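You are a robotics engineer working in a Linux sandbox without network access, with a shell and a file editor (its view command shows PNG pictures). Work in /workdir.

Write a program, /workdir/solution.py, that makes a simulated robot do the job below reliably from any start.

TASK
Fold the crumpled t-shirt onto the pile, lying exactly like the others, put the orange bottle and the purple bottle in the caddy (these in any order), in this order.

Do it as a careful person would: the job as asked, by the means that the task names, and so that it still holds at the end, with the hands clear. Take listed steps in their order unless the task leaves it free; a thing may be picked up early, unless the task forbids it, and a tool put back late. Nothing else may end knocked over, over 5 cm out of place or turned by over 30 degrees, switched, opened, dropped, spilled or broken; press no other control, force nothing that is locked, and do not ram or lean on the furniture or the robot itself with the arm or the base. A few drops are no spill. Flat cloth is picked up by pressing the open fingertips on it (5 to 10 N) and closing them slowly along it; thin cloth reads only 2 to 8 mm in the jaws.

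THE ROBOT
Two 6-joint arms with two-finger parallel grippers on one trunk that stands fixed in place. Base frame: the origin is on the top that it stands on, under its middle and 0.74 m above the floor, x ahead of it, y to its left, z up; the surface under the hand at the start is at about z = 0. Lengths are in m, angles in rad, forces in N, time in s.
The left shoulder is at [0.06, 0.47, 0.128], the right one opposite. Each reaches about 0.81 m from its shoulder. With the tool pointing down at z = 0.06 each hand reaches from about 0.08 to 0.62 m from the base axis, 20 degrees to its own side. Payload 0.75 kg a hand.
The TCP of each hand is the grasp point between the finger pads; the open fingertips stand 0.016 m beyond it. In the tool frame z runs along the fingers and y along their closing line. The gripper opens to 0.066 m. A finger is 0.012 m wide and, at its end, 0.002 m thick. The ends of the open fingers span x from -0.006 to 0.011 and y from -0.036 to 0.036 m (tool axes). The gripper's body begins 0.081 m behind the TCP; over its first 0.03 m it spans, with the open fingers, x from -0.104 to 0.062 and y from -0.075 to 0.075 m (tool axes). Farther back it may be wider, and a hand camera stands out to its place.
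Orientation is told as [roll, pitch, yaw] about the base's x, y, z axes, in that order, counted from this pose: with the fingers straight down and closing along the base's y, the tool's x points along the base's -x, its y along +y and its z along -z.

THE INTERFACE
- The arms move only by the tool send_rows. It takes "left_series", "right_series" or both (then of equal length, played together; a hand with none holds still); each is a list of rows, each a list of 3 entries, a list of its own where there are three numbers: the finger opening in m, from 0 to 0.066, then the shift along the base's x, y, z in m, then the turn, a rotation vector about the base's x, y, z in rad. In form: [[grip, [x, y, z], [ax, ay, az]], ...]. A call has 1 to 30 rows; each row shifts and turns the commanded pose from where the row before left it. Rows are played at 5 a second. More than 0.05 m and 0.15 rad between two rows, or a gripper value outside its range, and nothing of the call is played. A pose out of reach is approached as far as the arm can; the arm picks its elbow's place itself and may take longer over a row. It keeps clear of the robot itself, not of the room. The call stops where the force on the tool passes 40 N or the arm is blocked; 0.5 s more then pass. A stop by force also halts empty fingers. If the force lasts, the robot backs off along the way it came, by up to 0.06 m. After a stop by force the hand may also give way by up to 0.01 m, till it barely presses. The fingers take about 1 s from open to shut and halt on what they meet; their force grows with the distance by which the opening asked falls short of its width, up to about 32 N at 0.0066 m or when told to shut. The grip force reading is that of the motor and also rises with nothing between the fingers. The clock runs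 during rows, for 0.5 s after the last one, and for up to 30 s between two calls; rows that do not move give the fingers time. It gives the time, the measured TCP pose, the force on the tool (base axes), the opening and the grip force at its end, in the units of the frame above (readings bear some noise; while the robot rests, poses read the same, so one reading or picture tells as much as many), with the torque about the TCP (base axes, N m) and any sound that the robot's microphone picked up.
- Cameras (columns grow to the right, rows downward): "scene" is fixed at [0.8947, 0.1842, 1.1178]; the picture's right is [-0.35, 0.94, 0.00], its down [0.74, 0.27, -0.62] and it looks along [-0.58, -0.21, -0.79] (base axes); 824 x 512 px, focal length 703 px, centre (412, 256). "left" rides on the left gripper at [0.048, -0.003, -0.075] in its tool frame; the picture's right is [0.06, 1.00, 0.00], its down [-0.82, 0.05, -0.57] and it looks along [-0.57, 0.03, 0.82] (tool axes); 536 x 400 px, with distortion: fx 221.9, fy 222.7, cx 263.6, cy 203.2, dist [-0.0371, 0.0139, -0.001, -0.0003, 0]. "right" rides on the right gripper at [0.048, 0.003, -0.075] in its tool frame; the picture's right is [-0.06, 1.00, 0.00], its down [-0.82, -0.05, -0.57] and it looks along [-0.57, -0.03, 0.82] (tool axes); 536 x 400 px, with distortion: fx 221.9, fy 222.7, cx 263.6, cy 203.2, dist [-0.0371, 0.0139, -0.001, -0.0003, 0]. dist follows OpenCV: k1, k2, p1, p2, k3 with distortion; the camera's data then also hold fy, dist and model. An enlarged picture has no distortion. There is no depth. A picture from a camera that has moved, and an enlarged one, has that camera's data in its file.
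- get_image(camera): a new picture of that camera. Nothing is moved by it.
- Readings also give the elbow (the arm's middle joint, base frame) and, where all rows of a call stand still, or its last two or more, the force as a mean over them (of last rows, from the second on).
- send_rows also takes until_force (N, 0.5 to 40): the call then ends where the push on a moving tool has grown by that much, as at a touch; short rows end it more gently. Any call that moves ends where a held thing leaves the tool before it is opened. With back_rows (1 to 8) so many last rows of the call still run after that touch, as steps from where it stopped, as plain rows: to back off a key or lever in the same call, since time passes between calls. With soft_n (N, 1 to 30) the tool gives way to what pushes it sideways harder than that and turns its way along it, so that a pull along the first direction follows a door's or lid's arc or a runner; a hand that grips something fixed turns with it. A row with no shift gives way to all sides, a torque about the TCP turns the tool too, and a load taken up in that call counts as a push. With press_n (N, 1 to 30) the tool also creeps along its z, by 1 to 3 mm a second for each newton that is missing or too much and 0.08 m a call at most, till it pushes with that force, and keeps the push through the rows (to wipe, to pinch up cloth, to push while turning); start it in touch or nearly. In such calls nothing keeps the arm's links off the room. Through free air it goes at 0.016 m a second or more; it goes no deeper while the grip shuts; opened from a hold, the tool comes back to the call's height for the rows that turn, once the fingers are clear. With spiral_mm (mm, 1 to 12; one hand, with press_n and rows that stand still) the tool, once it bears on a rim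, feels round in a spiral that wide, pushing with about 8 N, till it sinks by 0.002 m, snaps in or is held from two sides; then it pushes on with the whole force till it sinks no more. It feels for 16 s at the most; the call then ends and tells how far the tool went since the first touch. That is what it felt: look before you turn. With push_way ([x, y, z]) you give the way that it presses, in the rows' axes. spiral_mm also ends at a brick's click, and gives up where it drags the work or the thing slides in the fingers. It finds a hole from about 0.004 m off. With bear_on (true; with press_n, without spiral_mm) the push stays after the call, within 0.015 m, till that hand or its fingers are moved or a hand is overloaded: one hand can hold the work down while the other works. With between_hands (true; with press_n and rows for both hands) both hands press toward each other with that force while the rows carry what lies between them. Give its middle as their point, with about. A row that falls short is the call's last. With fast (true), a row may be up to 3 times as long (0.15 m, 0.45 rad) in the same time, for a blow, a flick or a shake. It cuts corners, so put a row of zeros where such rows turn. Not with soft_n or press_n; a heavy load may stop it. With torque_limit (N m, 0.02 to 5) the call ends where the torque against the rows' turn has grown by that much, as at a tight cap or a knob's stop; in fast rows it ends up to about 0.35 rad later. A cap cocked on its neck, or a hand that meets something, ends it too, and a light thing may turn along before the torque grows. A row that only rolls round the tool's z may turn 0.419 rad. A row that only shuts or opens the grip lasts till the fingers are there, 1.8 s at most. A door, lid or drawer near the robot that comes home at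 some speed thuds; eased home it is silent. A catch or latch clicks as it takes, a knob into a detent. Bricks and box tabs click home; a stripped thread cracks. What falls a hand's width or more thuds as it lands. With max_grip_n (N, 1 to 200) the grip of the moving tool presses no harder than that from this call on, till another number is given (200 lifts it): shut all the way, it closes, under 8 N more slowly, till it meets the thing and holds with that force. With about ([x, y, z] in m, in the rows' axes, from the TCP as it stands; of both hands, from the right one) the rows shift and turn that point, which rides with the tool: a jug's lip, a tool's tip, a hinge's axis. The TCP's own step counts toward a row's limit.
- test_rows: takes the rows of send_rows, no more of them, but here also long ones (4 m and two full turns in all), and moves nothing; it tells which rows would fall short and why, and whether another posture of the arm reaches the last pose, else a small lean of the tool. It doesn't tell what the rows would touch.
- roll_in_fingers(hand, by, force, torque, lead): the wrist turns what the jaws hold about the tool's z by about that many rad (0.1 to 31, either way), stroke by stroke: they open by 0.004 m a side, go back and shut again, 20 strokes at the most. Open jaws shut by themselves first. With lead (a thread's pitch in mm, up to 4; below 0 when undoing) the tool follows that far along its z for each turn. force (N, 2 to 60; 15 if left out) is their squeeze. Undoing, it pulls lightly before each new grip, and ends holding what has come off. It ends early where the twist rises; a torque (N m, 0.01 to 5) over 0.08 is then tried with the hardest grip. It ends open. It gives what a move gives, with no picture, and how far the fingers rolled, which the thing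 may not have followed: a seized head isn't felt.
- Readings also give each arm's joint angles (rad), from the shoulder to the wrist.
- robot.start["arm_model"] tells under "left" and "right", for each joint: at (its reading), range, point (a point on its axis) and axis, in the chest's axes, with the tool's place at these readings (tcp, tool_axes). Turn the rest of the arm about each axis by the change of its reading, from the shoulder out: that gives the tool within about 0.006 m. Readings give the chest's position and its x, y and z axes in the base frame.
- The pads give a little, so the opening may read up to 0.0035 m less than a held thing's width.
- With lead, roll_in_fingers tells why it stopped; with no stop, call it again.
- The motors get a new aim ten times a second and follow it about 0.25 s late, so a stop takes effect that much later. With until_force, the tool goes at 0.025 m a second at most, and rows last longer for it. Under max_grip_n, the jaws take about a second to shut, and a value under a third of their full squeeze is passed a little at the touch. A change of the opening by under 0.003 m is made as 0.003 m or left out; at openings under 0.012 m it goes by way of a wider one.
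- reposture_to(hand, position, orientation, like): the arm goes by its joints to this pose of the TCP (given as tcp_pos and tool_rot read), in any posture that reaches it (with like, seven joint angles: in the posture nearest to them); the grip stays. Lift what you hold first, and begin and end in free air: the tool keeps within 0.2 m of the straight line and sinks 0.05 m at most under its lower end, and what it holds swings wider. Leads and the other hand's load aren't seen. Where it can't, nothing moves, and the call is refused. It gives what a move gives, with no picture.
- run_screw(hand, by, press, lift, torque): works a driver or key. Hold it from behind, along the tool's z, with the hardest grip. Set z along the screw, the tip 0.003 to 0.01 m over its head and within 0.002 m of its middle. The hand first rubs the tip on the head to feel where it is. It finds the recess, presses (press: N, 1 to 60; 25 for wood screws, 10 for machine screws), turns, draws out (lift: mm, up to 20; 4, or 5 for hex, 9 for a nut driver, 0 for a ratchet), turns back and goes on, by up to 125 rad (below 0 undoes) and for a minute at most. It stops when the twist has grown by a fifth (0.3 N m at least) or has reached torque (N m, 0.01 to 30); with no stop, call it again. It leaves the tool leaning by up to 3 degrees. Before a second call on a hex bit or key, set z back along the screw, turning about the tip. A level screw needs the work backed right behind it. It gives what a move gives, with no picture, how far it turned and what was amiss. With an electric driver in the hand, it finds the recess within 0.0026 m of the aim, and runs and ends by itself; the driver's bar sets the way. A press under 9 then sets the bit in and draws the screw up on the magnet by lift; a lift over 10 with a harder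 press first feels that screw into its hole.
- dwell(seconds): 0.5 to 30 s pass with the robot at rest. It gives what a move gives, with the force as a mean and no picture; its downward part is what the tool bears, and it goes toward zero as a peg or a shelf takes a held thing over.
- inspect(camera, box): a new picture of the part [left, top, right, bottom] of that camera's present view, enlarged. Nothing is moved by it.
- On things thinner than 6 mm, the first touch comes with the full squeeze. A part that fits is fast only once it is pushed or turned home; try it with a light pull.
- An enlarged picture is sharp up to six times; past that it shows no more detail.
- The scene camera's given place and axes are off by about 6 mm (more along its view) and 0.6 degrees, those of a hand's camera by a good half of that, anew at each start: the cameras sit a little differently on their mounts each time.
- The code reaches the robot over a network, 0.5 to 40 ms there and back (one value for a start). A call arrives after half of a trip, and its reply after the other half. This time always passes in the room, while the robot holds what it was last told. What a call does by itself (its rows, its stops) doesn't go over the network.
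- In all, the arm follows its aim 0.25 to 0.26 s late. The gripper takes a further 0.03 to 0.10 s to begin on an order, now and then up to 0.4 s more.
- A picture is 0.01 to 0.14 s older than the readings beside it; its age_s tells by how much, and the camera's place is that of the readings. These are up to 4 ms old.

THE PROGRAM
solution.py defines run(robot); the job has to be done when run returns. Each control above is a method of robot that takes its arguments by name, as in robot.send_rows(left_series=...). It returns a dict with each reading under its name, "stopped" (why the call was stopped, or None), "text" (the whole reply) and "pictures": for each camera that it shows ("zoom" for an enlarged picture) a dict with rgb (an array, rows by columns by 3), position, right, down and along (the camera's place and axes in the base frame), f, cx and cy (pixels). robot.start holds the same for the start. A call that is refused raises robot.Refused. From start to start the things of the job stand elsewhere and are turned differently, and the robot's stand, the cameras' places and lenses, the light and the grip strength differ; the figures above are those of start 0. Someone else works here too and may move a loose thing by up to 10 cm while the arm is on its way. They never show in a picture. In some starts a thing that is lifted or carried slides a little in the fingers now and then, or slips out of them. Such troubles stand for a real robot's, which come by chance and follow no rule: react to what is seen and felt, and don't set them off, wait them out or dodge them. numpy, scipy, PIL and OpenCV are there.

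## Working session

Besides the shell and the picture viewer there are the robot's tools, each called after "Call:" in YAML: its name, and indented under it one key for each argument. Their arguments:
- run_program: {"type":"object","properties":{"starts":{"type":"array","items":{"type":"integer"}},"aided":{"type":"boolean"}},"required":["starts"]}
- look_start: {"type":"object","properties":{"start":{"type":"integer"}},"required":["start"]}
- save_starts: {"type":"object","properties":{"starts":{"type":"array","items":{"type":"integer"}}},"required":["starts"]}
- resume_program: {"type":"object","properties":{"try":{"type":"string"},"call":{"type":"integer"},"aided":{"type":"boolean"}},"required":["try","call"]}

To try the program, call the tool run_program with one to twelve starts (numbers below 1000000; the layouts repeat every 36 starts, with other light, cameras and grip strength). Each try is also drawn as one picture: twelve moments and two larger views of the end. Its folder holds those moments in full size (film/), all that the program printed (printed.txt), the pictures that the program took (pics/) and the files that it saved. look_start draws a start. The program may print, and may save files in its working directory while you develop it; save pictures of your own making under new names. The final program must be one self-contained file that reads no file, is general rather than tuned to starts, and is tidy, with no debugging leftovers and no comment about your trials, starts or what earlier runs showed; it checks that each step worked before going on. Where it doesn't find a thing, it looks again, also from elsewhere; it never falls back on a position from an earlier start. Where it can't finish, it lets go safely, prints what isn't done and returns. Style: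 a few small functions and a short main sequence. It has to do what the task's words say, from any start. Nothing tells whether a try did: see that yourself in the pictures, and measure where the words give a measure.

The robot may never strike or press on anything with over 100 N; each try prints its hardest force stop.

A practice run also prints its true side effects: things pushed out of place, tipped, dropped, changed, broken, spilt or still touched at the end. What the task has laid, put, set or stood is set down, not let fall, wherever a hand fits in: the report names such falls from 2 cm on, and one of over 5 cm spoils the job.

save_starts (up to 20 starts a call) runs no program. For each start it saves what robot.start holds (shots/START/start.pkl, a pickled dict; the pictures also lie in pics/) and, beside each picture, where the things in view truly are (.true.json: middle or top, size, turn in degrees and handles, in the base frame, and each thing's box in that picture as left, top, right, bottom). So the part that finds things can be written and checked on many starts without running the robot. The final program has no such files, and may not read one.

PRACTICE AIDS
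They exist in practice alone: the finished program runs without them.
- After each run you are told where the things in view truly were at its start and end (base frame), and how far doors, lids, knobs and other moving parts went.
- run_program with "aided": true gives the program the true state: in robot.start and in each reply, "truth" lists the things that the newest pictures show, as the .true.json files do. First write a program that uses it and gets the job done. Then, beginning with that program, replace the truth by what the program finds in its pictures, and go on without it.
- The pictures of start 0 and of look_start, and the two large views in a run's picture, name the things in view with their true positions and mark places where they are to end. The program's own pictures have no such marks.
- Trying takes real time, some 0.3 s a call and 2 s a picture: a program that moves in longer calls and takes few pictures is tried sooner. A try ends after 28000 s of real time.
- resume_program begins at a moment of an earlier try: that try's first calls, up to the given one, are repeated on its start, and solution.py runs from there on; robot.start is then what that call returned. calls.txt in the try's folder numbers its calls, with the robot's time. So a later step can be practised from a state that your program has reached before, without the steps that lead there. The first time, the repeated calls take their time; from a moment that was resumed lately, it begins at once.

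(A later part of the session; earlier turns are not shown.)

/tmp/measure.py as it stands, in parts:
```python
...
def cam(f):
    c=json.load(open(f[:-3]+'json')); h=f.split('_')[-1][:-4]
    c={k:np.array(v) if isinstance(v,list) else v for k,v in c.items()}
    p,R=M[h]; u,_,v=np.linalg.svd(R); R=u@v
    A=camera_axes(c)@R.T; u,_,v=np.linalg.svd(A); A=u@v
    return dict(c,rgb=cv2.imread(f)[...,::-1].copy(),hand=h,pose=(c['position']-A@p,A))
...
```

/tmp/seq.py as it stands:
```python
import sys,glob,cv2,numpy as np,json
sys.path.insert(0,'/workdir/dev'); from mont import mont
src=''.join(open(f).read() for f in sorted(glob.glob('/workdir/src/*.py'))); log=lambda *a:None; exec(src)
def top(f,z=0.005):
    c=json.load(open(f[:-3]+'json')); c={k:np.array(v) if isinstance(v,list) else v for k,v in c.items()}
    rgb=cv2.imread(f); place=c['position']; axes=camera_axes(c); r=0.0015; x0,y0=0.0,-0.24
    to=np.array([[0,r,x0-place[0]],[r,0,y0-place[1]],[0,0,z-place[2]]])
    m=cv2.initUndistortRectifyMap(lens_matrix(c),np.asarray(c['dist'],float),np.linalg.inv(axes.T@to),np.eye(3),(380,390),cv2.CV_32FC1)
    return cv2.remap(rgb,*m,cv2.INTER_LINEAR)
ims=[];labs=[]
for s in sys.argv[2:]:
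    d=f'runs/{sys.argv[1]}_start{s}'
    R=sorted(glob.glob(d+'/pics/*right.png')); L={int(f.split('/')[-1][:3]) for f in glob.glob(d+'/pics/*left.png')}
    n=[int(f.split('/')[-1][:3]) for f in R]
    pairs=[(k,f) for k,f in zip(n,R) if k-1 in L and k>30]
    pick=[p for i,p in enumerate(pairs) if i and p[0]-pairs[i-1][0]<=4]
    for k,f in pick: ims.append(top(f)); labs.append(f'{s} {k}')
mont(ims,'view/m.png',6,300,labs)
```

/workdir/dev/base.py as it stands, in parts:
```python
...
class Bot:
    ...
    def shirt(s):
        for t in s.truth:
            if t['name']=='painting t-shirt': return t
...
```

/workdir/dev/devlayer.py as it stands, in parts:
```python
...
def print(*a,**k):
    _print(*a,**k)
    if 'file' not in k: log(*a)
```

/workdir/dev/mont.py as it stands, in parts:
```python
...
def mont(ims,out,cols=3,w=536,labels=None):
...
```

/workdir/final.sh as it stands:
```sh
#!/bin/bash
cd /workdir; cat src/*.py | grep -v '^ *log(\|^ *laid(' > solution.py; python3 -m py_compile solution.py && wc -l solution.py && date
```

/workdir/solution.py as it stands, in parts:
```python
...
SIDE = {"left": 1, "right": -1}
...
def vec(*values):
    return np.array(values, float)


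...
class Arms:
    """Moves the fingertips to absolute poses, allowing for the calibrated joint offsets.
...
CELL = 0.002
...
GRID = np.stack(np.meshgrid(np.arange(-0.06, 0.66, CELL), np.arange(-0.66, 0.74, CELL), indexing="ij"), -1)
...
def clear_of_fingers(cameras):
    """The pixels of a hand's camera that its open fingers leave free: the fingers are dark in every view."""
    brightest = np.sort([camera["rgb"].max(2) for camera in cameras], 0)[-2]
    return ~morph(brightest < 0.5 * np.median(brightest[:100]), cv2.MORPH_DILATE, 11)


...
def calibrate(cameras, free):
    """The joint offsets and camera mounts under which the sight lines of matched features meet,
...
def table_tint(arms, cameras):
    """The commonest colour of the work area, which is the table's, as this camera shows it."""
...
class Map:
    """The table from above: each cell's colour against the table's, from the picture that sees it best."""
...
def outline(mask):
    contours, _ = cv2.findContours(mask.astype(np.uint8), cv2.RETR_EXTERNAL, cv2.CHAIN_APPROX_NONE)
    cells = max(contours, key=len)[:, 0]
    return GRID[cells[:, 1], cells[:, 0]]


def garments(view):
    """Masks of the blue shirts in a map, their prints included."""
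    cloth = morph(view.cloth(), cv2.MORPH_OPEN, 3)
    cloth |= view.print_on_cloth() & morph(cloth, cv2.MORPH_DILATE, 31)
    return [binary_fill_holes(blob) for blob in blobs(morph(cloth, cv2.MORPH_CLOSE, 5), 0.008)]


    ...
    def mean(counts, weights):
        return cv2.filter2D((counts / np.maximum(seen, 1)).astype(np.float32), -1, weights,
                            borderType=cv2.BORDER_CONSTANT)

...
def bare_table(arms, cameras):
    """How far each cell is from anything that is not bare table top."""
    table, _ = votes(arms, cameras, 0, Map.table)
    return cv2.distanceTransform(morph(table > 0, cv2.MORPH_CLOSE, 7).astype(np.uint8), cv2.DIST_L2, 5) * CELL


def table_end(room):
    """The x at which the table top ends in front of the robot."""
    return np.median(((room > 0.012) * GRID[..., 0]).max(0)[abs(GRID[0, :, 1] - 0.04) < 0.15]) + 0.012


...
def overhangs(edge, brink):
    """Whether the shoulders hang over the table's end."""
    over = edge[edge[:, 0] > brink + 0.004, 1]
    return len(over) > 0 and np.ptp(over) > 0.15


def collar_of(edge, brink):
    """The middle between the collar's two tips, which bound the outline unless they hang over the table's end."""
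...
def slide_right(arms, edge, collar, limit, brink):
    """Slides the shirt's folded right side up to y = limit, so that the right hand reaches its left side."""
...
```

View /workdir/view/m.png

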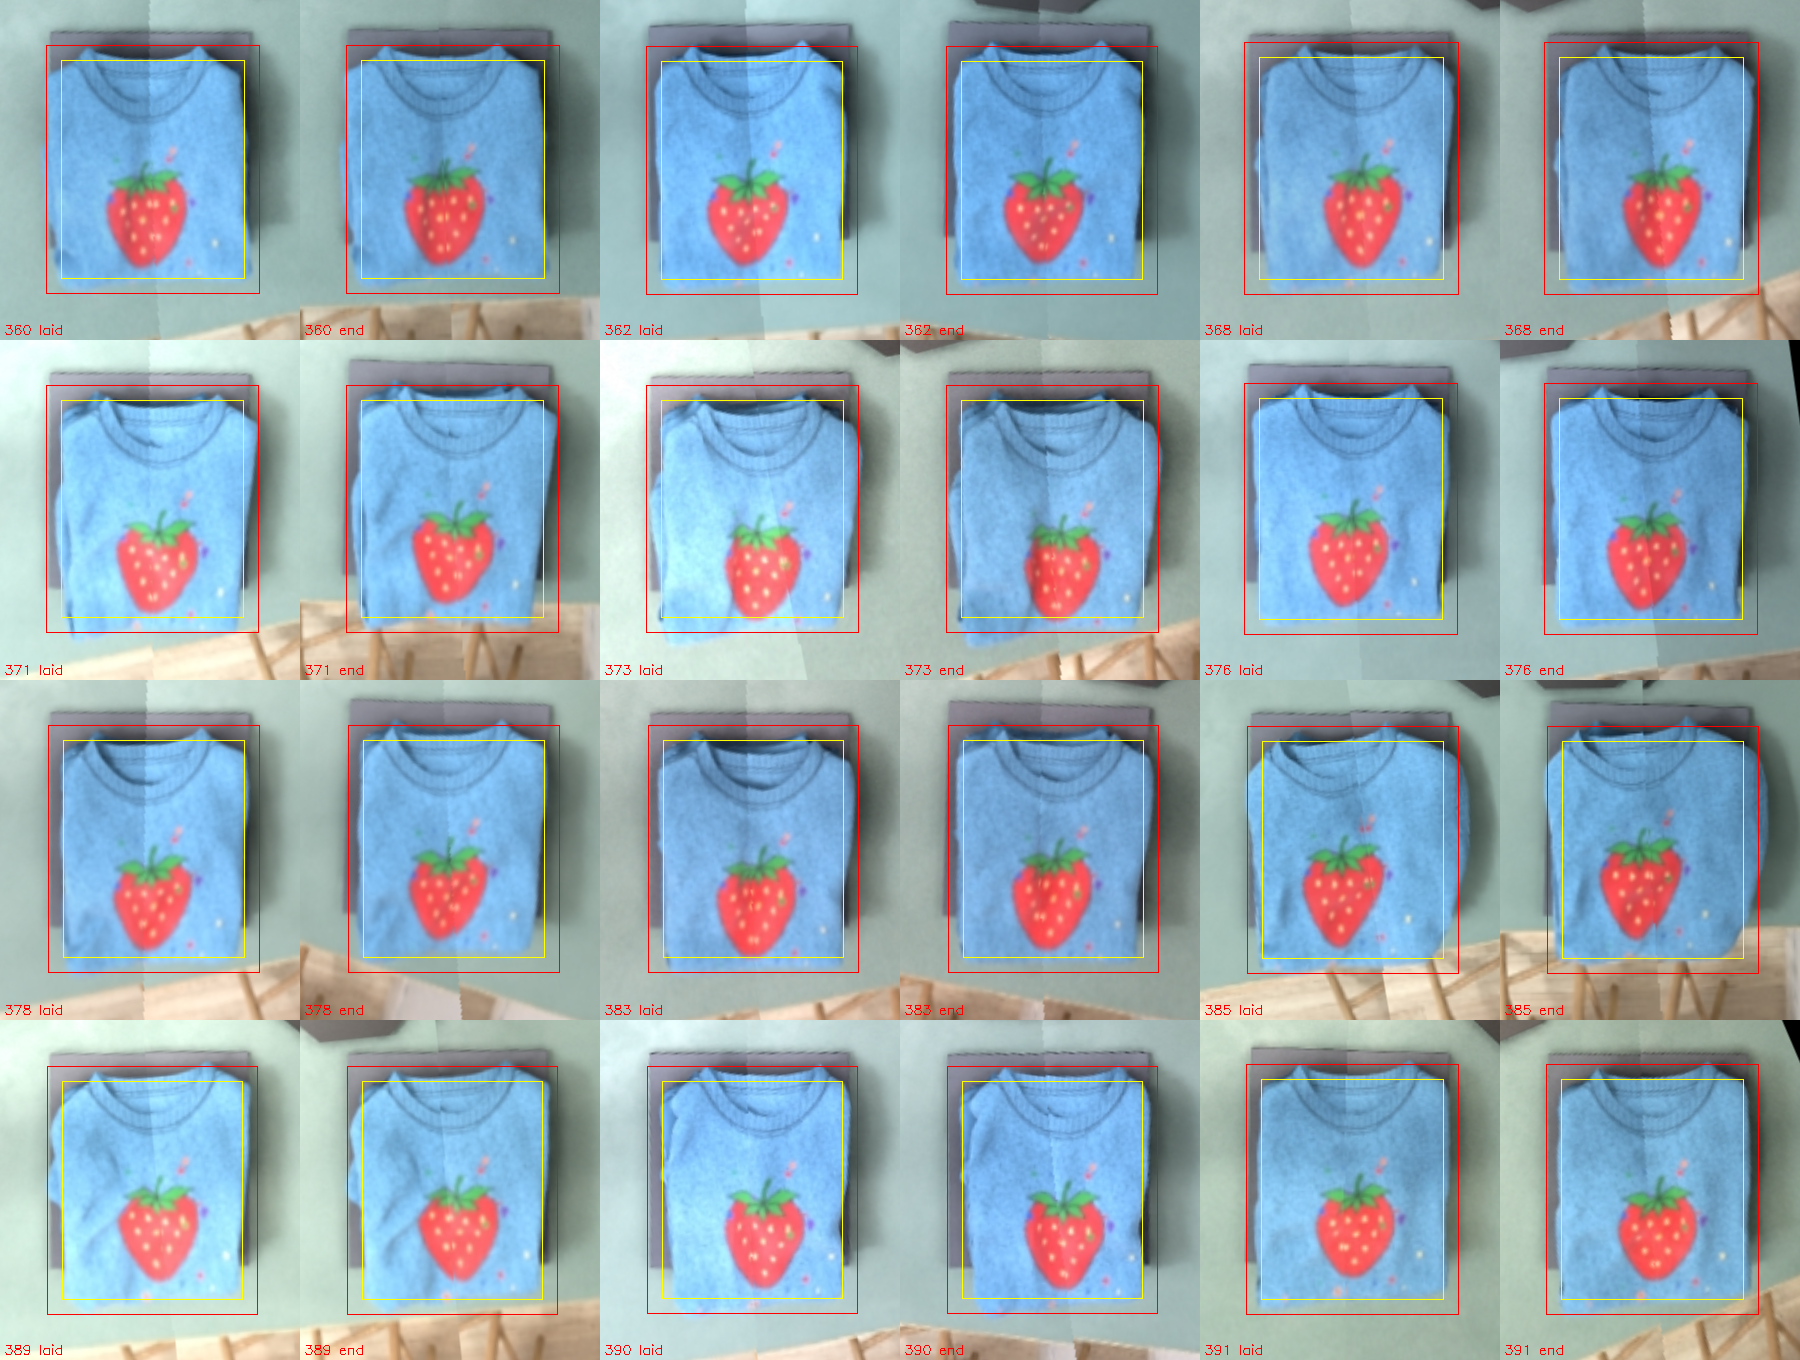

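```bash
cd /workdir && ls -la --time-style=full-iso /tmp/final_v3.py /tmp/final_v4.py runs/071_start354/film.png runs/072_start3{60,85,90,91}/film.png; sed -n 842,1062p solution.py; python3 /tmp/seq.py 072 385 373 360 389 391
```

```text
-rw-r--r-- 1 agent agent   56949 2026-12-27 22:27:19.879204670 +0000 /tmp/final_v3.py
-rw-r--r-- 1 agent agent   56946 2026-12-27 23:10:00.636546275 +0000 /tmp/final_v4.py
-rw-r--r-- 1 agent agent 1461488 1970-01-01 00:00:00.000000000 +0000 runs/071_start354/film.png
-rw-r--r-- 1 agent agent 1427035 1970-01-01 00:00:00.000000000 +0000 runs/072_start360/film.png
-rw-r--r-- 1 agent agent 1419334 1970-01-01 00:00:00.000000000 +0000 runs/072_start385/film.png
-rw-r--r-- 1 agent agent 1517977 1970-01-01 00:00:00.000000000 +0000 runs/072_start390/film.png
-rw-r--r-- 1 agent agent 1516936 1970-01-01 00:00:00.000000000 +0000 runs/072_start391/film.png
# ---------------------------------------------------------------- the shirt

LENGTH, HEM, HANGING, PILE_TOP = 0.43, 0.295, 0.203, 0.05
# A flap of the shirt: how far below the collar and how far inside its edge it is gripped, how far out it may stay,
# the width it is folded to, and the height at which it is let go.
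Flap = namedtuple("Flap", "level inset allowed width z")
SLEEVE, FLANK = Flap(0.125, 0.012, 0.125, 0.227, 0.03), Flap(0.372, 0.002, 0.11, 0.2, 0.022)
# The way down onto the pile: the slope of the hanging shirt, and how much farther than taut the hands are.
LAYING = [(90, -0.005), (80, -0.024), (58, -0.042), (31, -0.04), (12, -0.028), (4.5, -0.018)]
PAUSE = dict.fromkeys(SIDE, ())


def holding(arms, hands=SIDE):
    if any(arms.width(hand) < EMPTY for hand in hands):
        raise Failed("the cloth is not in the fingers")


def pinch(arms, grips, opening, z=0.003, tries=3, tug=0.0):
    """Presses the open fingertips on the cloth, closes them along it and tries the hold by lifting it by `tug`.

    grips: hand -> (place, axes)."""
    def stop(height):
        return {hand: (at(place, z + height), axes @ turn(twist * UP), opening)
                for hand, (place, axes) in grips.items()}

    for twist, force, height in ((0, 7, 0.14), (0.3, 8, 0.05), (-0.3, 9, 0.05))[:tries]:
        still = dict.fromkeys(grips, ())
        arms.move(stop(height), stop(0.05), stop(0.012))
        arms.move(stop(0.001), step=0.008)
        arms.move(still, still, still, dict.fromkeys(grips, (None, None, 0)), press_n=force, push_way=[0, 0, -1])
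        arms.aim.update({hand: axes for hand, (_, axes) in grips.items()})
        arms.rise(grips, z + tug)
        grips = {hand: grips[hand] for hand in grips if arms.width(hand) < EMPTY}
        if not grips:
            return
        arms.rise(grips, z + 0.04)
    raise Failed("the cloth can't be pinched up")


def unroll(arms, ends, toward):
    """Lets go at `ends`: the leading finger lifts away and the other strokes the pinched edge out flat."""
    ahead = at(direction(toward), 0)
    axes = {hand: tilt(22, toward) @ arms.aim[hand] for hand in ends}

    def stop(along, rise):
        return {hand: (ends[hand] + ahead * (0.02 + along) + UP * (0.011 + rise), axes[hand], 0.06) for hand in ends}

    arms.move({hand: (ends[hand],) for hand in ends}, dict.fromkeys(ends, (None, None, 0.016)))
    arms.move(stop(0, 0), stop(0.03, 0.003), step=0.01)
    arms.move(stop(0.04, 0.1))


def carry_over(arms, ends, rises, path):
    """Carries what the hands hold to `ends` along a path of (part of the way, part of each hand's rise)."""
    starts = {hand: arms.tip(hand) for hand in ends}
    arms.move(*[{hand: (starts[hand] + (ends[hand] - starts[hand]) * part + UP * rises[hand] * up,) for hand in ends}
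                for part, up in path], step=0.025)
    holding(arms, ends)


def abreast(lane, half, *places):
    """Stops for both hands, `half` to either side of y = lane, at these (x, z)."""
    return [{hand: (vec(x, lane + side * half, z),) for hand, side in SIDE.items()} for x, z in places]


def spread_by_cuffs(arms, heap, lane):
    """Lifts the heap by its two farthest tips, the cuffs, and draws the body out flat, hem to the robot."""
    edge = shirt_outline(arms, heap, [0.19])
    spans = np.linalg.norm(edge[:, None] - edge, axis=2)
    right, left = sorted(edge[list(np.unravel_index(spans.argmax(), spans.shape))], key=lambda tip: tip[1])
    angle = bearing(left - right)
    left, right = left + frame(angle) @ vec(-0.026, 0.022), right + frame(angle) @ vec(0.019, 0.006)
    outward = bearing(right - SHOULDER["right"][:2])
    headings = {"left": angle - 180, "right": np.clip(angle - 60, outward, outward + 18)}
    pinch(arms, {"left": (left, tool(headings["left"])), "right": (right, tool(headings["right"]))}, 0.032, tug=0.055)

    def stop(part, half, z):
        middle = (left + right) / 2 * (1 - part) + vec(0.24, lane) * part
        return {hand: (at(middle + side * half * direction(angle + (90 - angle) * part), z),
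                       tool(headings[hand] + (90 - angle) * part)) for hand, side in SIDE.items()}

    arms.move(stop(0, 0.11, 0.07), stop(0.5, 0.175, 0.2), stop(1, 0.21, 0.34), stop(1, 0.22, 0.38), step=0.035)
    holding(arms)
    arms.move(*abreast(lane, 0.21, (0.08, 0.33)), PAUSE, step=0.03)
    arms.move(*abreast(lane, 0.21, (0.12, 0.27), (0.22, 0.18), (0.35, 0.07), (0.44, 0.015)), step=0.025)
    holding(arms)
    arms.move(dict.fromkeys(SIDE, (None, None, 0.036)))


def hem_corners(edge):
    hem = edge[edge[:, 0] < edge[:, 0].min() + 0.07]
    return {hand: hem[(hem @ direction(135 * side)).argmax()] for hand, side in SIDE.items()}


def overhangs(edge, brink):
    """Whether the shoulders hang over the table's end."""
    over = edge[edge[:, 0] > brink + 0.004, 1]
    return len(over) > 0 and np.ptp(over) > 0.15


def collar_of(edge, brink):
    """The middle between the collar's two tips, which bound the outline unless they hang over the table's end."""
    if overhangs(edge, brink):
        over = edge[edge[:, 0] > brink + 0.004, 1]
        return vec(np.percentile(edge[:, 0], 5) + LENGTH, (over.min() + over.max()) / 2)
    hull = cv2.convexHull(edge.astype(np.float32))[:, 0]
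    sides = np.roll(hull, -1, 0) - hull
    facing = unit(sides)[:, 1] - (np.hypot(*sides.T) < 0.06)
    return (hull + sides / 2)[facing.argmax()]


def hang_by_hem(arms, corners, lane):
    """Lifts the shirt by the corners of its hem and lays it down at full length."""
    if not 0.24 < np.hypot(*corners["left"] - corners["right"]) < 0.34:
        raise Failed("the hem does not lie open")
    pinch(arms, {hand: (corners[hand] + vec(0.013, -0.006 * side), tool()) for hand, side in SIDE.items()}, 0.04)
    x, half = arms.tip("left")[0], HEM / 2 - 0.01
    arms.move(*abreast(lane, half, (x + 0.02, 0.08), (x + 0.11, 0.22), (0.39, 0.33), (0.46, 0.44)), step=0.04)
    holding(arms)
    arms.move(*abreast(lane, half, (0.56, 0.44), (0.615, 0.39)), PAUSE, PAUSE, PAUSE,
              *abreast(lane, half, (0.54, 0.3), (0.41, 0.18), (0.28, 0.07), (0.2, 0.03), (0.115, 0.02)), step=0.03)
    holding(arms)
    arms.move(*abreast(lane, half, (0.11, 0.008)), dict.fromkeys(SIDE, (None, None, 0.04)))


def lay_face_down(arms, lane, brink):
    """Hangs the shirt by its hem till it lies straight and at full length; gives its outline."""
    for attempt in range(6):
        edge = shirt_outline(arms, vec(0.31, lane))
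        corners, collar = hem_corners(edge), collar_of(edge, brink)
        side = min(np.hypot(*collar - corner) for corner in corners.values())
        hem = np.hypot(*corners["left"] - corners["right"])
        if max(np.hypot(LENGTH, HEM / 2) - side, HEM - hem) < 0.01 + 0.005 * attempt and edge[:, 0].min() < 0.12:
            return edge
        with arms.trying():
            hang_by_hem(arms, corners, lane)
    raise Failed("the shirt does not lie flat")


def fold_in(arms, edge, collar, axes, which, flaps):
    """Folds in those of the flaps (hand -> flap) that stand out on one side; tells whether there were any."""
    along, across = ((edge - collar) @ axes).T * [[-1], [SIDE[which]]]
    grips, ends, rises = {}, {}, {}
    for hand, flap in flaps.items():
        level = min(flap.level, np.percentile(along, 97) - 0.04)
        out = across[abs(along - level) < 0.008].max() - flap.inset
        if out + flap.inset > flap.allowed:
            grip, end = (collar + axes @ vec(-level, SIDE[which] * y) for y in (out, flap.width - out))
            grips[hand], ends[hand] = (grip, tool(bearing(axes[:, 0]))), at(end, flap.z)
            rises[hand] = 0.7 * (out - flap.width / 2)
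    if grips:
        for hand in SIDE.keys() - grips.keys():
            arms.rest(hand)
        arc = np.radians([25, 50, 75, 90, 90, 110, 135, 160, 180])
        with arms.trying():
            pinch(arms, grips, 0.036, tries=1)
            carry_over(arms, ends, rises, zip((1 - np.cos(arc)) / 2, np.sin(arc)))
            unroll(arms, ends, bearing(-SIDE[which] * axes[:, 1]))
    return bool(grips)


def fold_side(arms, edge, collar, which, brink):
    """Folds one side in with both hands; gives outline and collar.

    What still stands out is gripped again farther in, and after that folded by the nearer hand alone."""
    other, = SIDE.keys() - {which}
    corners = []
    both = [{which: SLEEVE, other: flank} for flank in (FLANK, FLANK._replace(inset=0.02, allowed=0.128))]
    for flaps in both + 2 * [{which: flap._replace(width=0.21)} for flap in (FLANK, SLEEVE)]:
        corners.append(hem_corners(edge)[which])
        foot = max(corners, key=lambda corner: SIDE[which] * corner[1]) - vec(0, SIDE[which] * HEM / 2)
        if fold_in(arms, edge, collar, frame(bearing(collar - foot)), which, flaps):
            edge = shirt_outline(arms, vec(0.31, collar[1]))
            collar = collar if overhangs(edge, brink) else collar_of(edge, brink)
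    if ((edge - collar) @ direction(bearing(collar - foot) + 90 * SIDE[which])).max() > HEM / 2 - 0.01:
        raise Failed(f"the shirt's {which} side does not stay folded in")
    return edge, collar


def slide_right(arms, edge, collar, limit, brink):
    """Slides the shirt's folded right side up to y = limit, so that the right hand reaches its left side."""
    side = {hand: vec(x, edge[abs(edge[:, 0] - x) < 0.02, 1].min()) for hand, x in (("left", 0.17), ("right", 0.41))}
    above = [{hand: (vec(x, y + 0.028, z), tool(), 0.02) for hand, (x, y) in side.items()}
             for z in (0.14, 0.06, 0.025, 0.012)]
    with arms.trying():
        arms.move(*above[:-1])
        arms.move(above[-1], PAUSE, PAUSE, step=0.008, press_n=4)
        arms.move({hand: (arms.tip(hand) + (0, limit - y, 0),) for hand, (_, y) in side.items()}, step=0.01, press_n=4)
    slid = shirt_outline(arms, vec(0.31, limit + 0.11))
    return slid, collar + (0, slid[:, 1].max() - edge[:, 1].max()) if overhangs(slid, brink) else collar_of(slid, brink)


def end_corners(edge, inset):
    """Two places just inside the shirt's near end, `inset` from its sides, and half the distance between them."""
    x, y = edge.T
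    end = y[x < np.percentile(x, 5) + 0.035]
    half = max(np.ptp(end) / 2 - inset, 0.064)
    across = {hand: (end.max() + end.min()) / 2 + side * half for hand, side in SIDE.items()}
    return {hand: vec(x[abs(y - across[hand]) < 0.012].min() + 0.012, across[hand]) for hand in SIDE}, half


def halve(arms, edge, collar):
    """Folds the hem over onto the shoulders; gives the outline of the folded shirt."""
    for nearest in (0.11, 0.135, 0.16):
        corners, half = end_corners(edge, 0.016)
        grips = {hand: np.maximum(corner, (nearest, -1)) for hand, corner in corners.items()}
        chest = edge[abs(edge[:, 0] - collar[0] + 0.1) < 0.03, 1]
        goal = vec(collar[0] - 0.032, (chest.min() + chest.max()) / 2)
        axes = frame(bearing(goal - sum(corners.values()) / 2))
        with arms.trying():
            pinch(arms, {hand: (grips[hand], tool(-90 * side, 25)) for hand, side in SIDE.items()}, 0.04, 0.007)
            ends = {hand: at(goal + axes @ vec(corners[hand][0] - grips[hand][0], side * half), 0.03)
                    for hand, side in SIDE.items()}
            carry_over(arms, ends, dict.fromkeys(SIDE, 0.125), [(0.38, 1), (0.55, 1), (1, 0)])
            arms.move({hand: (ends[hand] - 0.004 * UP,) for hand in SIDE}, dict.fromkeys(SIDE, (None, None, 0.04)))
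        edge = shirt_outline(arms, vec(0.36, collar[1]), z=0.012)
        if collar[0] - np.percentile(edge[:, 0], 10) < LENGTH / 2 + 0.04:
            return edge
    raise Failed("the shirt does not stay folded in half")
```

View /workdir/view/m.png

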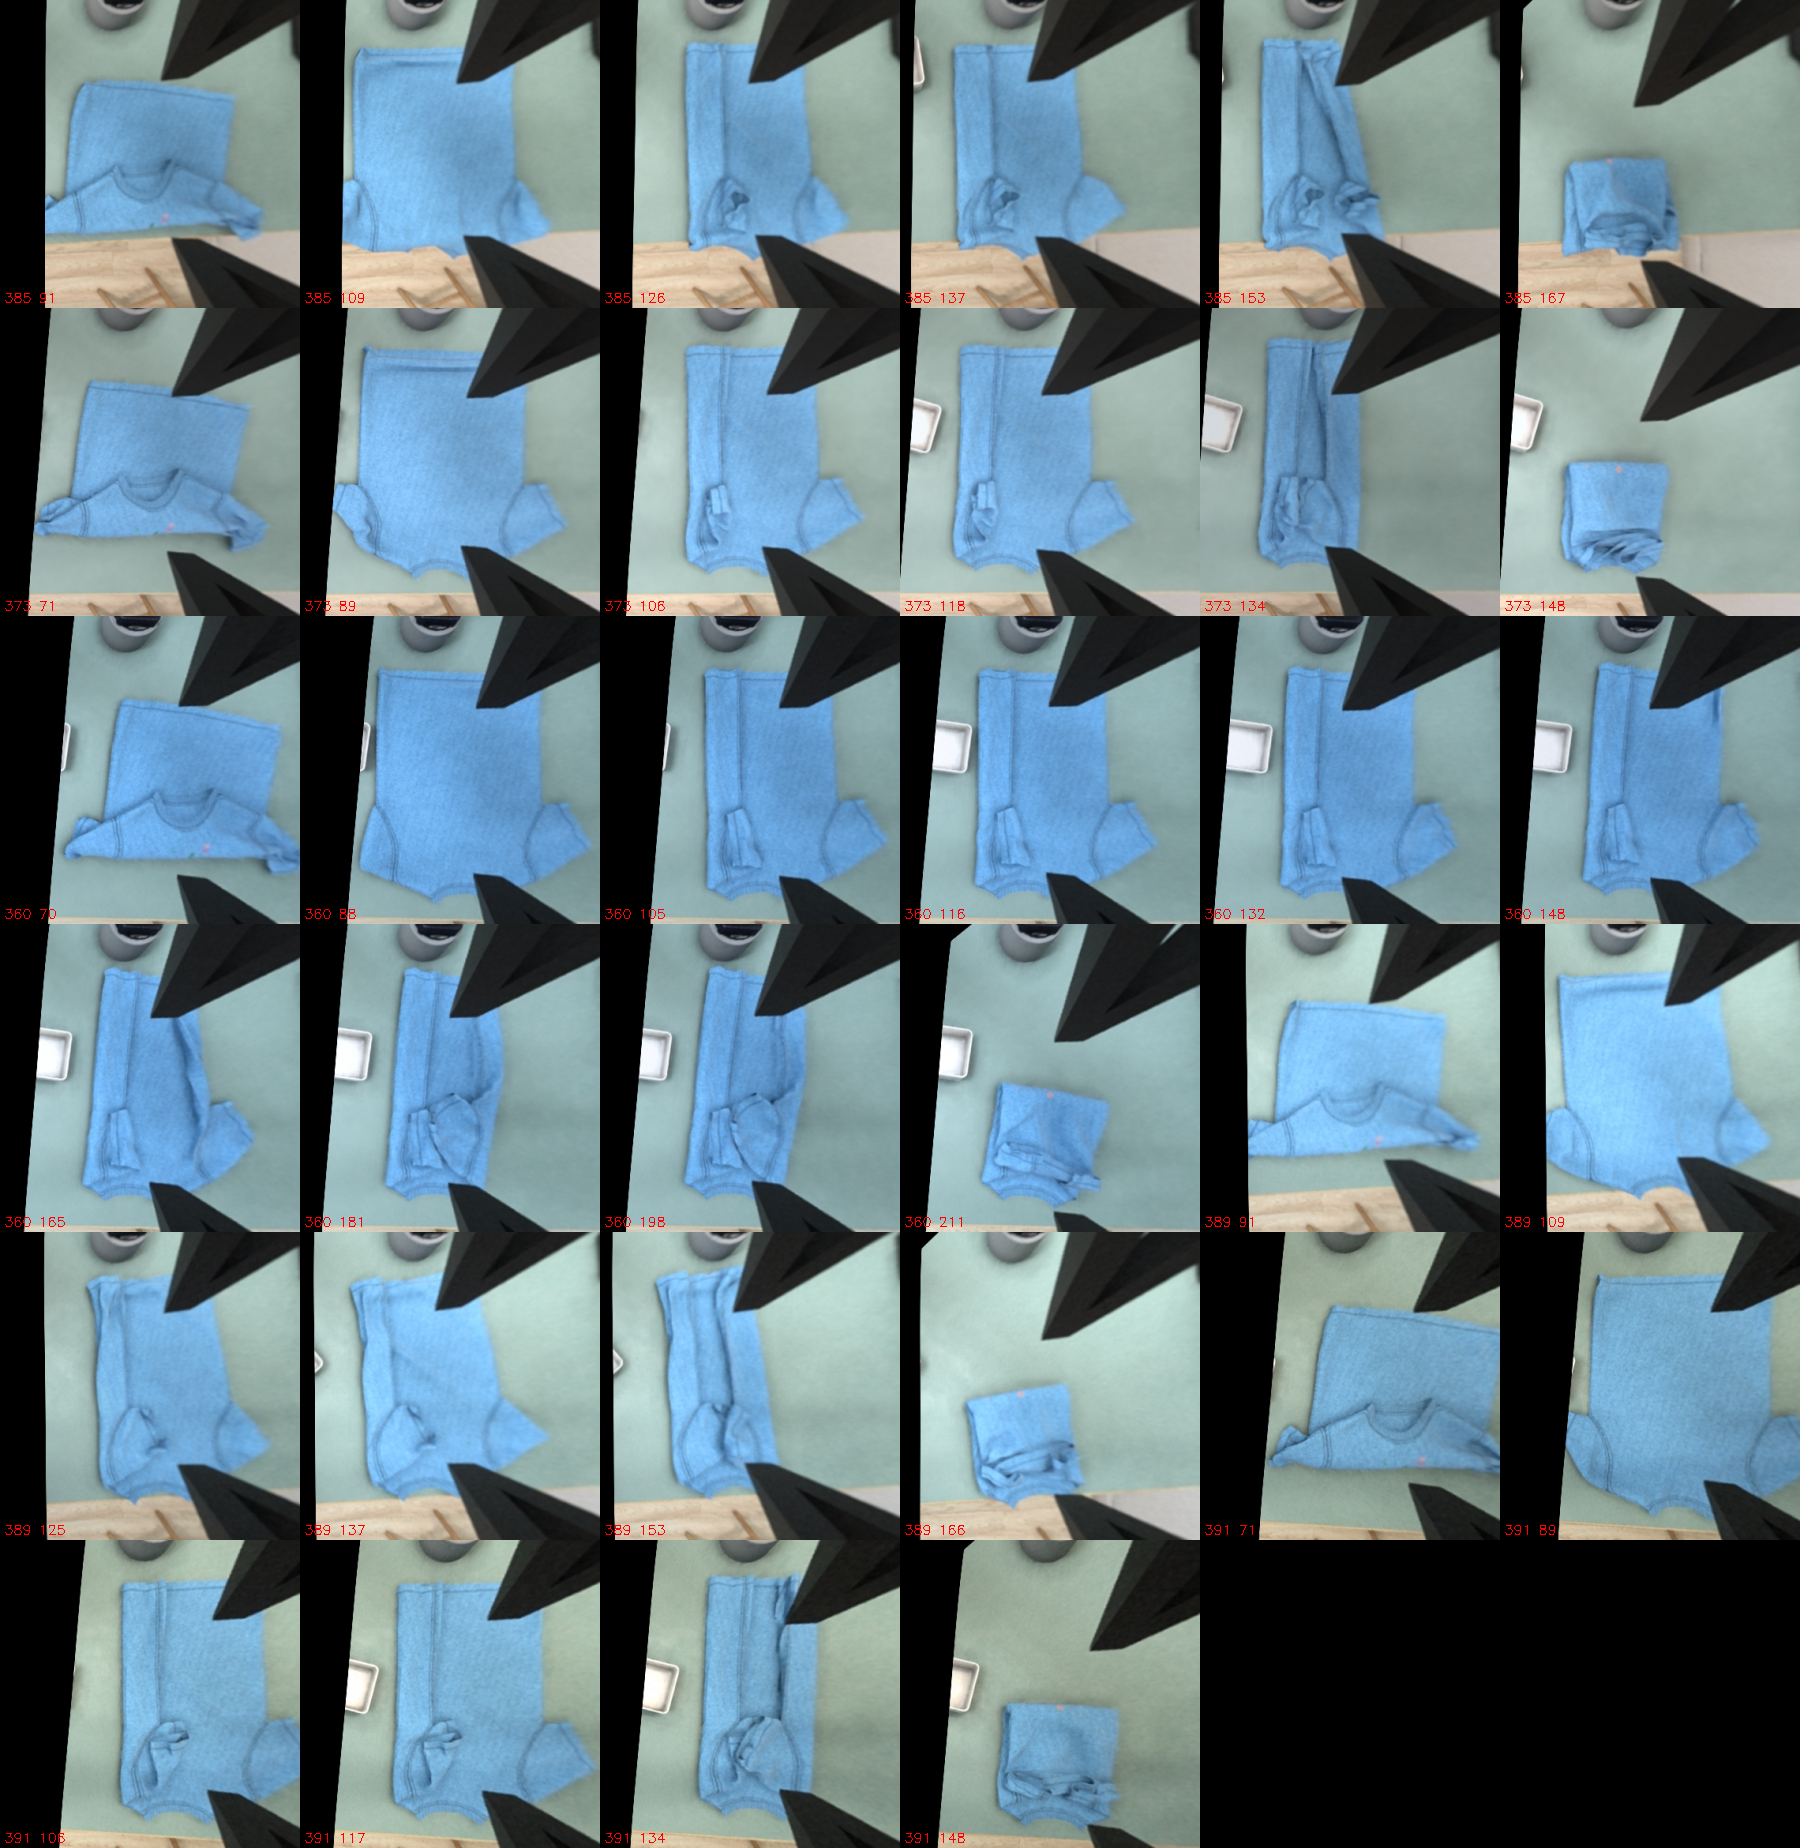

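```bash
cd /workdir && sed -n 562,594p solution.py && cat > /tmp/replay.py <<'E'
import sys
src=open('/tmp/measure.py').read().split('def one(d):')[0]; exec(src)
def setup(d):
    P=[f for f in sorted(glob.glob(d+'/pics/*.png')) if not f.split('/')[-1].startswith('000')]
    cams=[cam(f) for f in P[:16]]
    a=Arms.__new__(Arms)
    own={h:[c for c in cams if c['hand']==h] for h in SIDE}
    a.lens={h:{'free':clear_of_fingers(own[h])} for h in SIDE}
    a.errors=calibrate(cams,{h:a.lens[h]['free'] for h in SIDE})
    for h in SIDE: a.lens[h]['tint']=table_tint(a,own[h])
    return a,P,table_end(bare_table(a,cams))
def one(d):
    a,P,brink=setup(d)
    N={int(f.split('/')[-1][:3]):f for f in P[16:]}
    pairs=[k for k in N if N[k].endswith('right.png') and N.get(k-1,'').endswith('left.png')]
    quads=[(p,q) for p,q in zip(pairs,pairs[1:]) if q-p<=4]
    rows=[];ims=[]
    for p,q in quads:
        v=Map(a,[cam(N[k]) for k in (p-1,p,q-1,q)],0.005)
        e=outline(min(garments(v),key=lambda b:np.hypot(*GRID[b].mean(0)-(0.31,0.03))))
        c=collar_of(e,brink)
        def side(x):
            y=e[abs(e[:,0]-x)<0.01,1]; return (round(y.min()*1e3),round(y.max()*1e3)) if len(y) else None
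        rows.append(f'{d[-9:]} {q} brink {brink:.3f} over {overhangs(e,brink)} collar {np.round(c*1e3)} ymax {e[:,1].max()*1e3:.0f} '+' '.join(f'{x}:{side(x)}' for x in (0.14,0.3,0.35,0.41,0.45)))
        im=v.rgb[...,::-1].copy()
        cv2.circle(im,(int((c[1]-GRID[0,0,1])/CELL),int((c[0]-GRID[0,0,0])/CELL)),3,(0,0,255),-1)
        i0,j0=int((0.03-GRID[0,0,0])/CELL),int((-0.24-GRID[0,0,1])/CELL); n=int(0.57/CELL)
        ims.append((im[max(i0,0):i0+n,j0:j0+n],f'{d[-3:]} {q}'))
    return rows,ims,brink
if __name__=='__main__':
    cv2.setNumThreads(1)
    with Pool(4) as p: R=p.map(one,sorted(glob.glob('runs/072_start*')+glob.glob('runs/071_start*')))
    ims=[]
    for rows,im,b in R:
        if any('True' in r for r in rows): print('\n'.join(rows[1:]),'\n'); ims+=im[-5:]
        else: print(rows[-2])
    mont([i for i,_ in ims],'view/m.png',5,360,[l for _,l in ims])
E
OMP_NUM_THREADS=1 timeout 300 python3 /tmp/replay.py
```

```text
def bare_table(arms, cameras):
    """How far each cell is from anything that is not bare table top."""
    table, _ = votes(arms, cameras, 0, Map.table)
    return cv2.distanceTransform(morph(table > 0, cv2.MORPH_CLOSE, 7).astype(np.uint8), cv2.DIST_L2, 5) * CELL


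def table_end(room):
    """The x at which the table top ends in front of the robot."""
    return np.median(((room > 0.012) * GRID[..., 0]).max(0)[abs(GRID[0, :, 1] - 0.04) < 0.15]) + 0.012


def shirt_outline(arms, middle, asides=(0.24, 0.16), z=0.005):
    """The outline of the loose shirt, seen by both hands from its two sides."""
    for height in (0.29, 0.35):
        cameras = [camera for aside in asides for camera in
                   look(arms, **{hand: (max(middle[0], 0.2), middle[1] + side * aside, height, -90 * side, 13)
                                 for hand, side in SIDE.items()})]
        view = Map(arms, cameras, z)
        found = [shirt for shirt in garments(view) if abs(GRID[shirt][:, 1].mean() - middle[1]) < 0.15]
        if found:
            return outline(found[0])
    raise Failed("the shirt is not to be seen")


# ---------------------------------------------------------------- sliding the pile

GYRATION = 0.13
# A push on the board: how far it goes, by how much it turns the board, and its way against the board's bearing.
Push = namedtuple("Push", "length turned way")
FORWARD = Push(0.05, 0, 0)
ARM_FOOT = SHOULDER["left"][:2] + [direction(angle) * 0.105 / direction((angle + 22.5) % 45 - 22.5)[0]
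                                   for angle in np.arange(-90, 90, 4.5)]

_start327 136 brink 0.564 over False collar [516. -11.] ymax 84 0.14:(-108, 72) 0.3:(-106, 80) 0.35:(-104, 82) 0.41:(-110, 84) 0.45:(-110, 84)
_start328 114 brink 0.562 over False collar [526.  -7.] ymax 92 0.14:(-110, 78) 0.3:(-108, 88) 0.35:(-104, 90) 0.41:(-106, 92) 0.45:(-108, 92)
_start331 154 brink 0.568 over False collar [508.  -8.] ymax 84 0.14:(-102, 70) 0.3:(-100, 78) 0.35:(-100, 80) 0.41:(-108, 82) 0.45:(-110, 84)
_start333 135 brink 0.558 over False collar [508. -15.] ymax 82 0.14:(-106, 78) 0.3:(-106, 82) 0.35:(-106, 80) 0.41:(-108, 82) 0.45:(-110, 80)
_start336 135 brink 0.510 over False collar [517. -17.] ymax 80 0.14:(-102, 74) 0.3:(-106, 78) 0.35:(-104, 78) 0.41:(-108, 80) 0.45:(-110, 78)
_start339 154 brink 0.564 over False collar [511. -16.] ymax 80 0.14:(-102, 72) 0.3:(-102, 76) 0.35:(-102, 78) 0.41:(-108, 80) 0.45:(-108, 80)
_start341 133 brink 0.512 over False collar [518. -21.] ymax 66 0.14:(-110, 54) 0.3:(-106, 64) 0.35:(-106, 64) 0.41:(-110, 66) 0.45:(-108, 66)
_start342 169 brink 0.556 over False collar [512.  -4.] ymax 138 0.14:(-48, 134) 0.3:(-68, 124) 0.35:(-74, 120) 0.41:(-86, 112) 0.45:(-88, 108)
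_start344 133 brink 0.558 over False collar [493. -16.] ymax 76 0.14:(-104, 60) 0.3:(-106, 70) 0.35:(-108, 70) 0.41:(-112, 76) 0.45:(-108, 76)
_start351 133 brink 0.570 over False collar [518. -18.] ymax 76 0.14:(-104, 70) 0.3:(-104, 76) 0.35:(-104, 76) 0.41:(-110, 74) 0.45:(-112, 76)
_start354 201 brink 0.560 over False collar [510.   6.] ymax 114 0.14:(-82, 108) 0.3:(-90, 108) 0.35:(-92, 112) 0.41:(-98, 104) 0.45:(-98, 98)
_start356 135 brink 0.566 over False collar [521. -21.] ymax 74 0.14:(-106, 60) 0.3:(-110, 72) 0.35:(-108, 72) 0.41:(-112, 72) 0.45:(-114, 74)
_start360 198 brink 0.560 over False collar [511.  29.] ymax 162 0.14:(-36, 160) 0.3:(-48, 152) 0.35:(-52, 144) 0.41:(-58, 136) 0.45:(-64, 128)
_start362 136 brink 0.566 over False collar [514. -11.] ymax 86 0.14:(-100, 70) 0.3:(-102, 80) 0.35:(-102, 80) 0.41:(-108, 84) 0.45:(-112, 84)
_start368 133 brink 0.562 over False collar [520. -13.] ymax 74 0.14:(-104, 66) 0.3:(-104, 72) 0.35:(-104, 72) 0.41:(-108, 74) 0.45:(-112, 74)
_start371 136 brink 0.560 over False collar [512. -13.] ymax 76 0.14:(-102, 58) 0.3:(-102, 74) 0.35:(-102, 74) 0.41:(-110, 76) 0.45:(-112, 76)
_start373 134 brink 0.566 over False collar [514. -13.] ymax 80 0.14:(-104, 62) 0.3:(-104, 72) 0.35:(-104, 74) 0.41:(-108, 78) 0.45:(-112, 80)
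_start376 164 brink 0.558 over False collar [517. -17.] ymax 80 0.14:(-104, 72) 0.3:(-108, 76) 0.35:(-108, 78) 0.41:(-112, 80) 0.45:(-114, 80)
_start378 136 brink 0.554 over False collar [506.  -7.] ymax 92 0.14:(-90, 84) 0.3:(-92, 90) 0.35:(-92, 90) 0.41:(-96, 92) 0.45:(-98, 92)
_start383 131 brink 0.558 over False collar [513.  -7.] ymax 86 0.14:(-102, 64) 0.3:(-106, 78) 0.35:(-104, 80) 0.41:(-110, 84) 0.45:(-112, 86)
_start385 109 brink 0.464 over True collar [520.  37.] ymax 242 0.14:(-118, 190) 0.3:(-124, 190) 0.35:(-164, 200) 0.41:(-176, 236) 0.45:(-164, 242)
_start385 126 brink 0.464 over True collar [512.  55.] ymax 242 0.14:(-54, 176) 0.3:(-58, 182) 0.35:(-58, 200) 0.41:(-58, 240) 0.45:(-64, 216)
_start385 137 brink 0.464 over True collar [514.  -2.] ymax 210 0.14:(-114, 122) 0.3:(-118, 126) 0.35:(-118, 162) 0.41:(-120, 210) 0.45:(-122, 164)
_start385 153 brink 0.464 over True collar [504.  -2.] ymax 110 0.14:(-100, 58) 0.3:(-106, 86) 0.35:(-108, 92) 0.41:(-110, 102) 0.45:(-112, 110)
_start385 167 brink 0.464 over True collar [738.   3.] ymax 116 0.14:None 0.3:(-40, 74) 0.35:(-102, 96) 0.41:(-106, 104) 0.45:(-110, 116) 

_start389 153 brink 0.512 over False collar [509.  -1.] ymax 84 0.14:(-110, 56) 0.3:(-108, 74) 0.35:(-108, 76) 0.41:(-110, 84) 0.45:(-110, 84)
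_start390 154 brink 0.558 over False collar [514.  -8.] ymax 72 0.14:(-102, 64) 0.3:(-102, 66) 0.35:(-100, 68) 0.41:(-104, 70) 0.45:(-106, 70)
_start391 134 brink 0.556 over False collar [516.  29.] ymax 124 0.14:(-68, 122) 0.3:(-68, 122) 0.35:(-68, 122) 0.41:(-72, 124) 0.45:(-72, 124)
```

View /workdir/view/m.png

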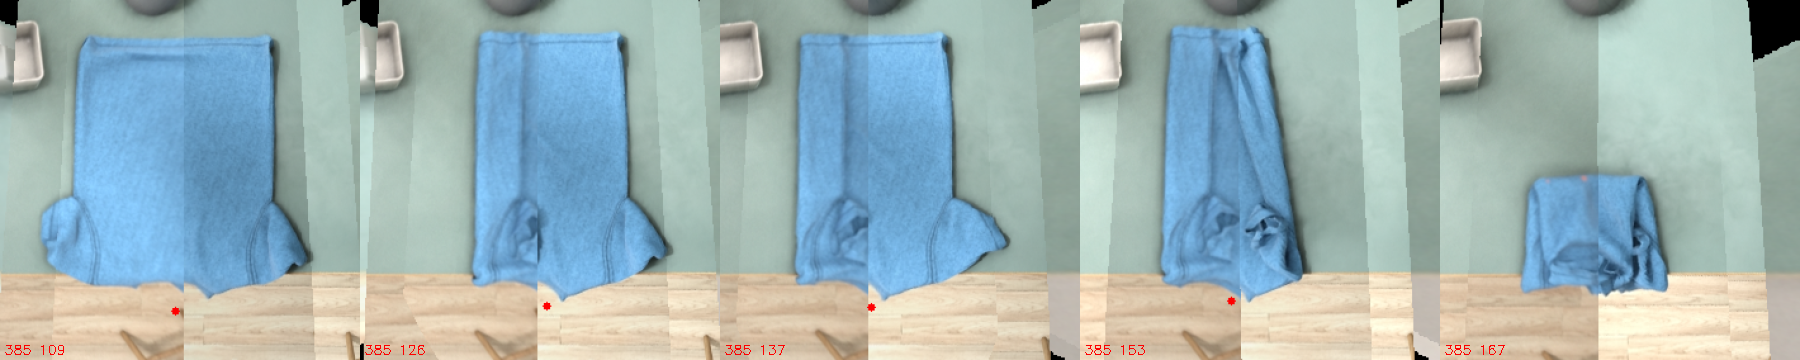

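```bash
cd /workdir && f=$(grep -l "def slide_right" src/*.py) && python3 - "$f" <<'E'
import sys
p=sys.argv[1]; s=open(p).read()
old="""    return slid, collar + (0, slid[:, 1].max() - edge[:, 1].max()) if overhangs(slid, brink) else collar_of(slid, brink)
"""
new="""    if not overhangs(slid, brink):
        return slid, collar_of(slid, brink)
    before, after = (shirt[abs(shirt[:, 0] - collar[0] + 0.25) < 0.02, 1].max() for shirt in (edge, slid))
    return slid, collar + (0, after - before)
"""
assert s.count(old)==1
s=s.replace(old,new)
old='''    """Slides the shirt's folded right side up to y = limit, so that the right hand reaches its left side."""
'''
new='''    """Slides the shirt's folded right side up to y = limit, so that the right hand reaches its left side.

    A collar that hangs over the table's end is taken to have moved as far as the left flank has."""
'''
assert s.count(old)==1
open(p,'w').write(s.replace(old,new))
E
./final.sh; diff /tmp/final_v4.py solution.py; python3 -m py_compile solution.py && awk 'length>120' solution.py | wc -l; cp solution.py /tmp/final_v5.py
cat > /tmp/t385.py <<'E'
exec(open('/tmp/replay.py').read().split('def one(d):\n    a,P')[0])
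a,P,brink=setup('runs/072_start385'); N={int(f.split('/')[-1][:3]):f for f in P[16:]}
def ol(p,q): 
    v=Map(a,[cam(N[k]) for k in (p-1,p,q-1,q)],0.005); return outline(garments(v)[0])
e,s=ol(123,126),ol(134,137)
import contextlib
class A:
    trying=staticmethod(contextlib.nullcontext); move=staticmethod(lambda *a,**k:None); tip=staticmethod(lambda h:np.zeros(3))
shirt_outline=lambda *a,**k:s
print(slide_right(A,e,vec(.52,.037),-0.12,brink)[1])
E
python3 /tmp/t385.py
```

```text
1186 solution.py
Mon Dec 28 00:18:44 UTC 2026
1022c1022,1024
<     """Slides the shirt's folded right side up to y = limit, so that the right hand reaches its left side."""
---
>     """Slides the shirt's folded right side up to y = limit, so that the right hand reaches its left side.
> 
>     A collar that hangs over the table's end is taken to have moved as far as the left flank has."""
1031c1033,1036
<     return slid, collar + (0, slid[:, 1].max() - edge[:, 1].max()) if overhangs(slid, brink) else collar_of(slid, brink)
---
>     if not overhangs(slid, brink):
>         return slid, collar_of(slid, brink)
>     before, after = (shirt[abs(shirt[:, 0] - collar[0] + 0.25) < 0.02, 1].max() for shirt in (edge, slid))
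>     return slid, collar + (0, after - before)
0
[ 0.52  -0.019]
```

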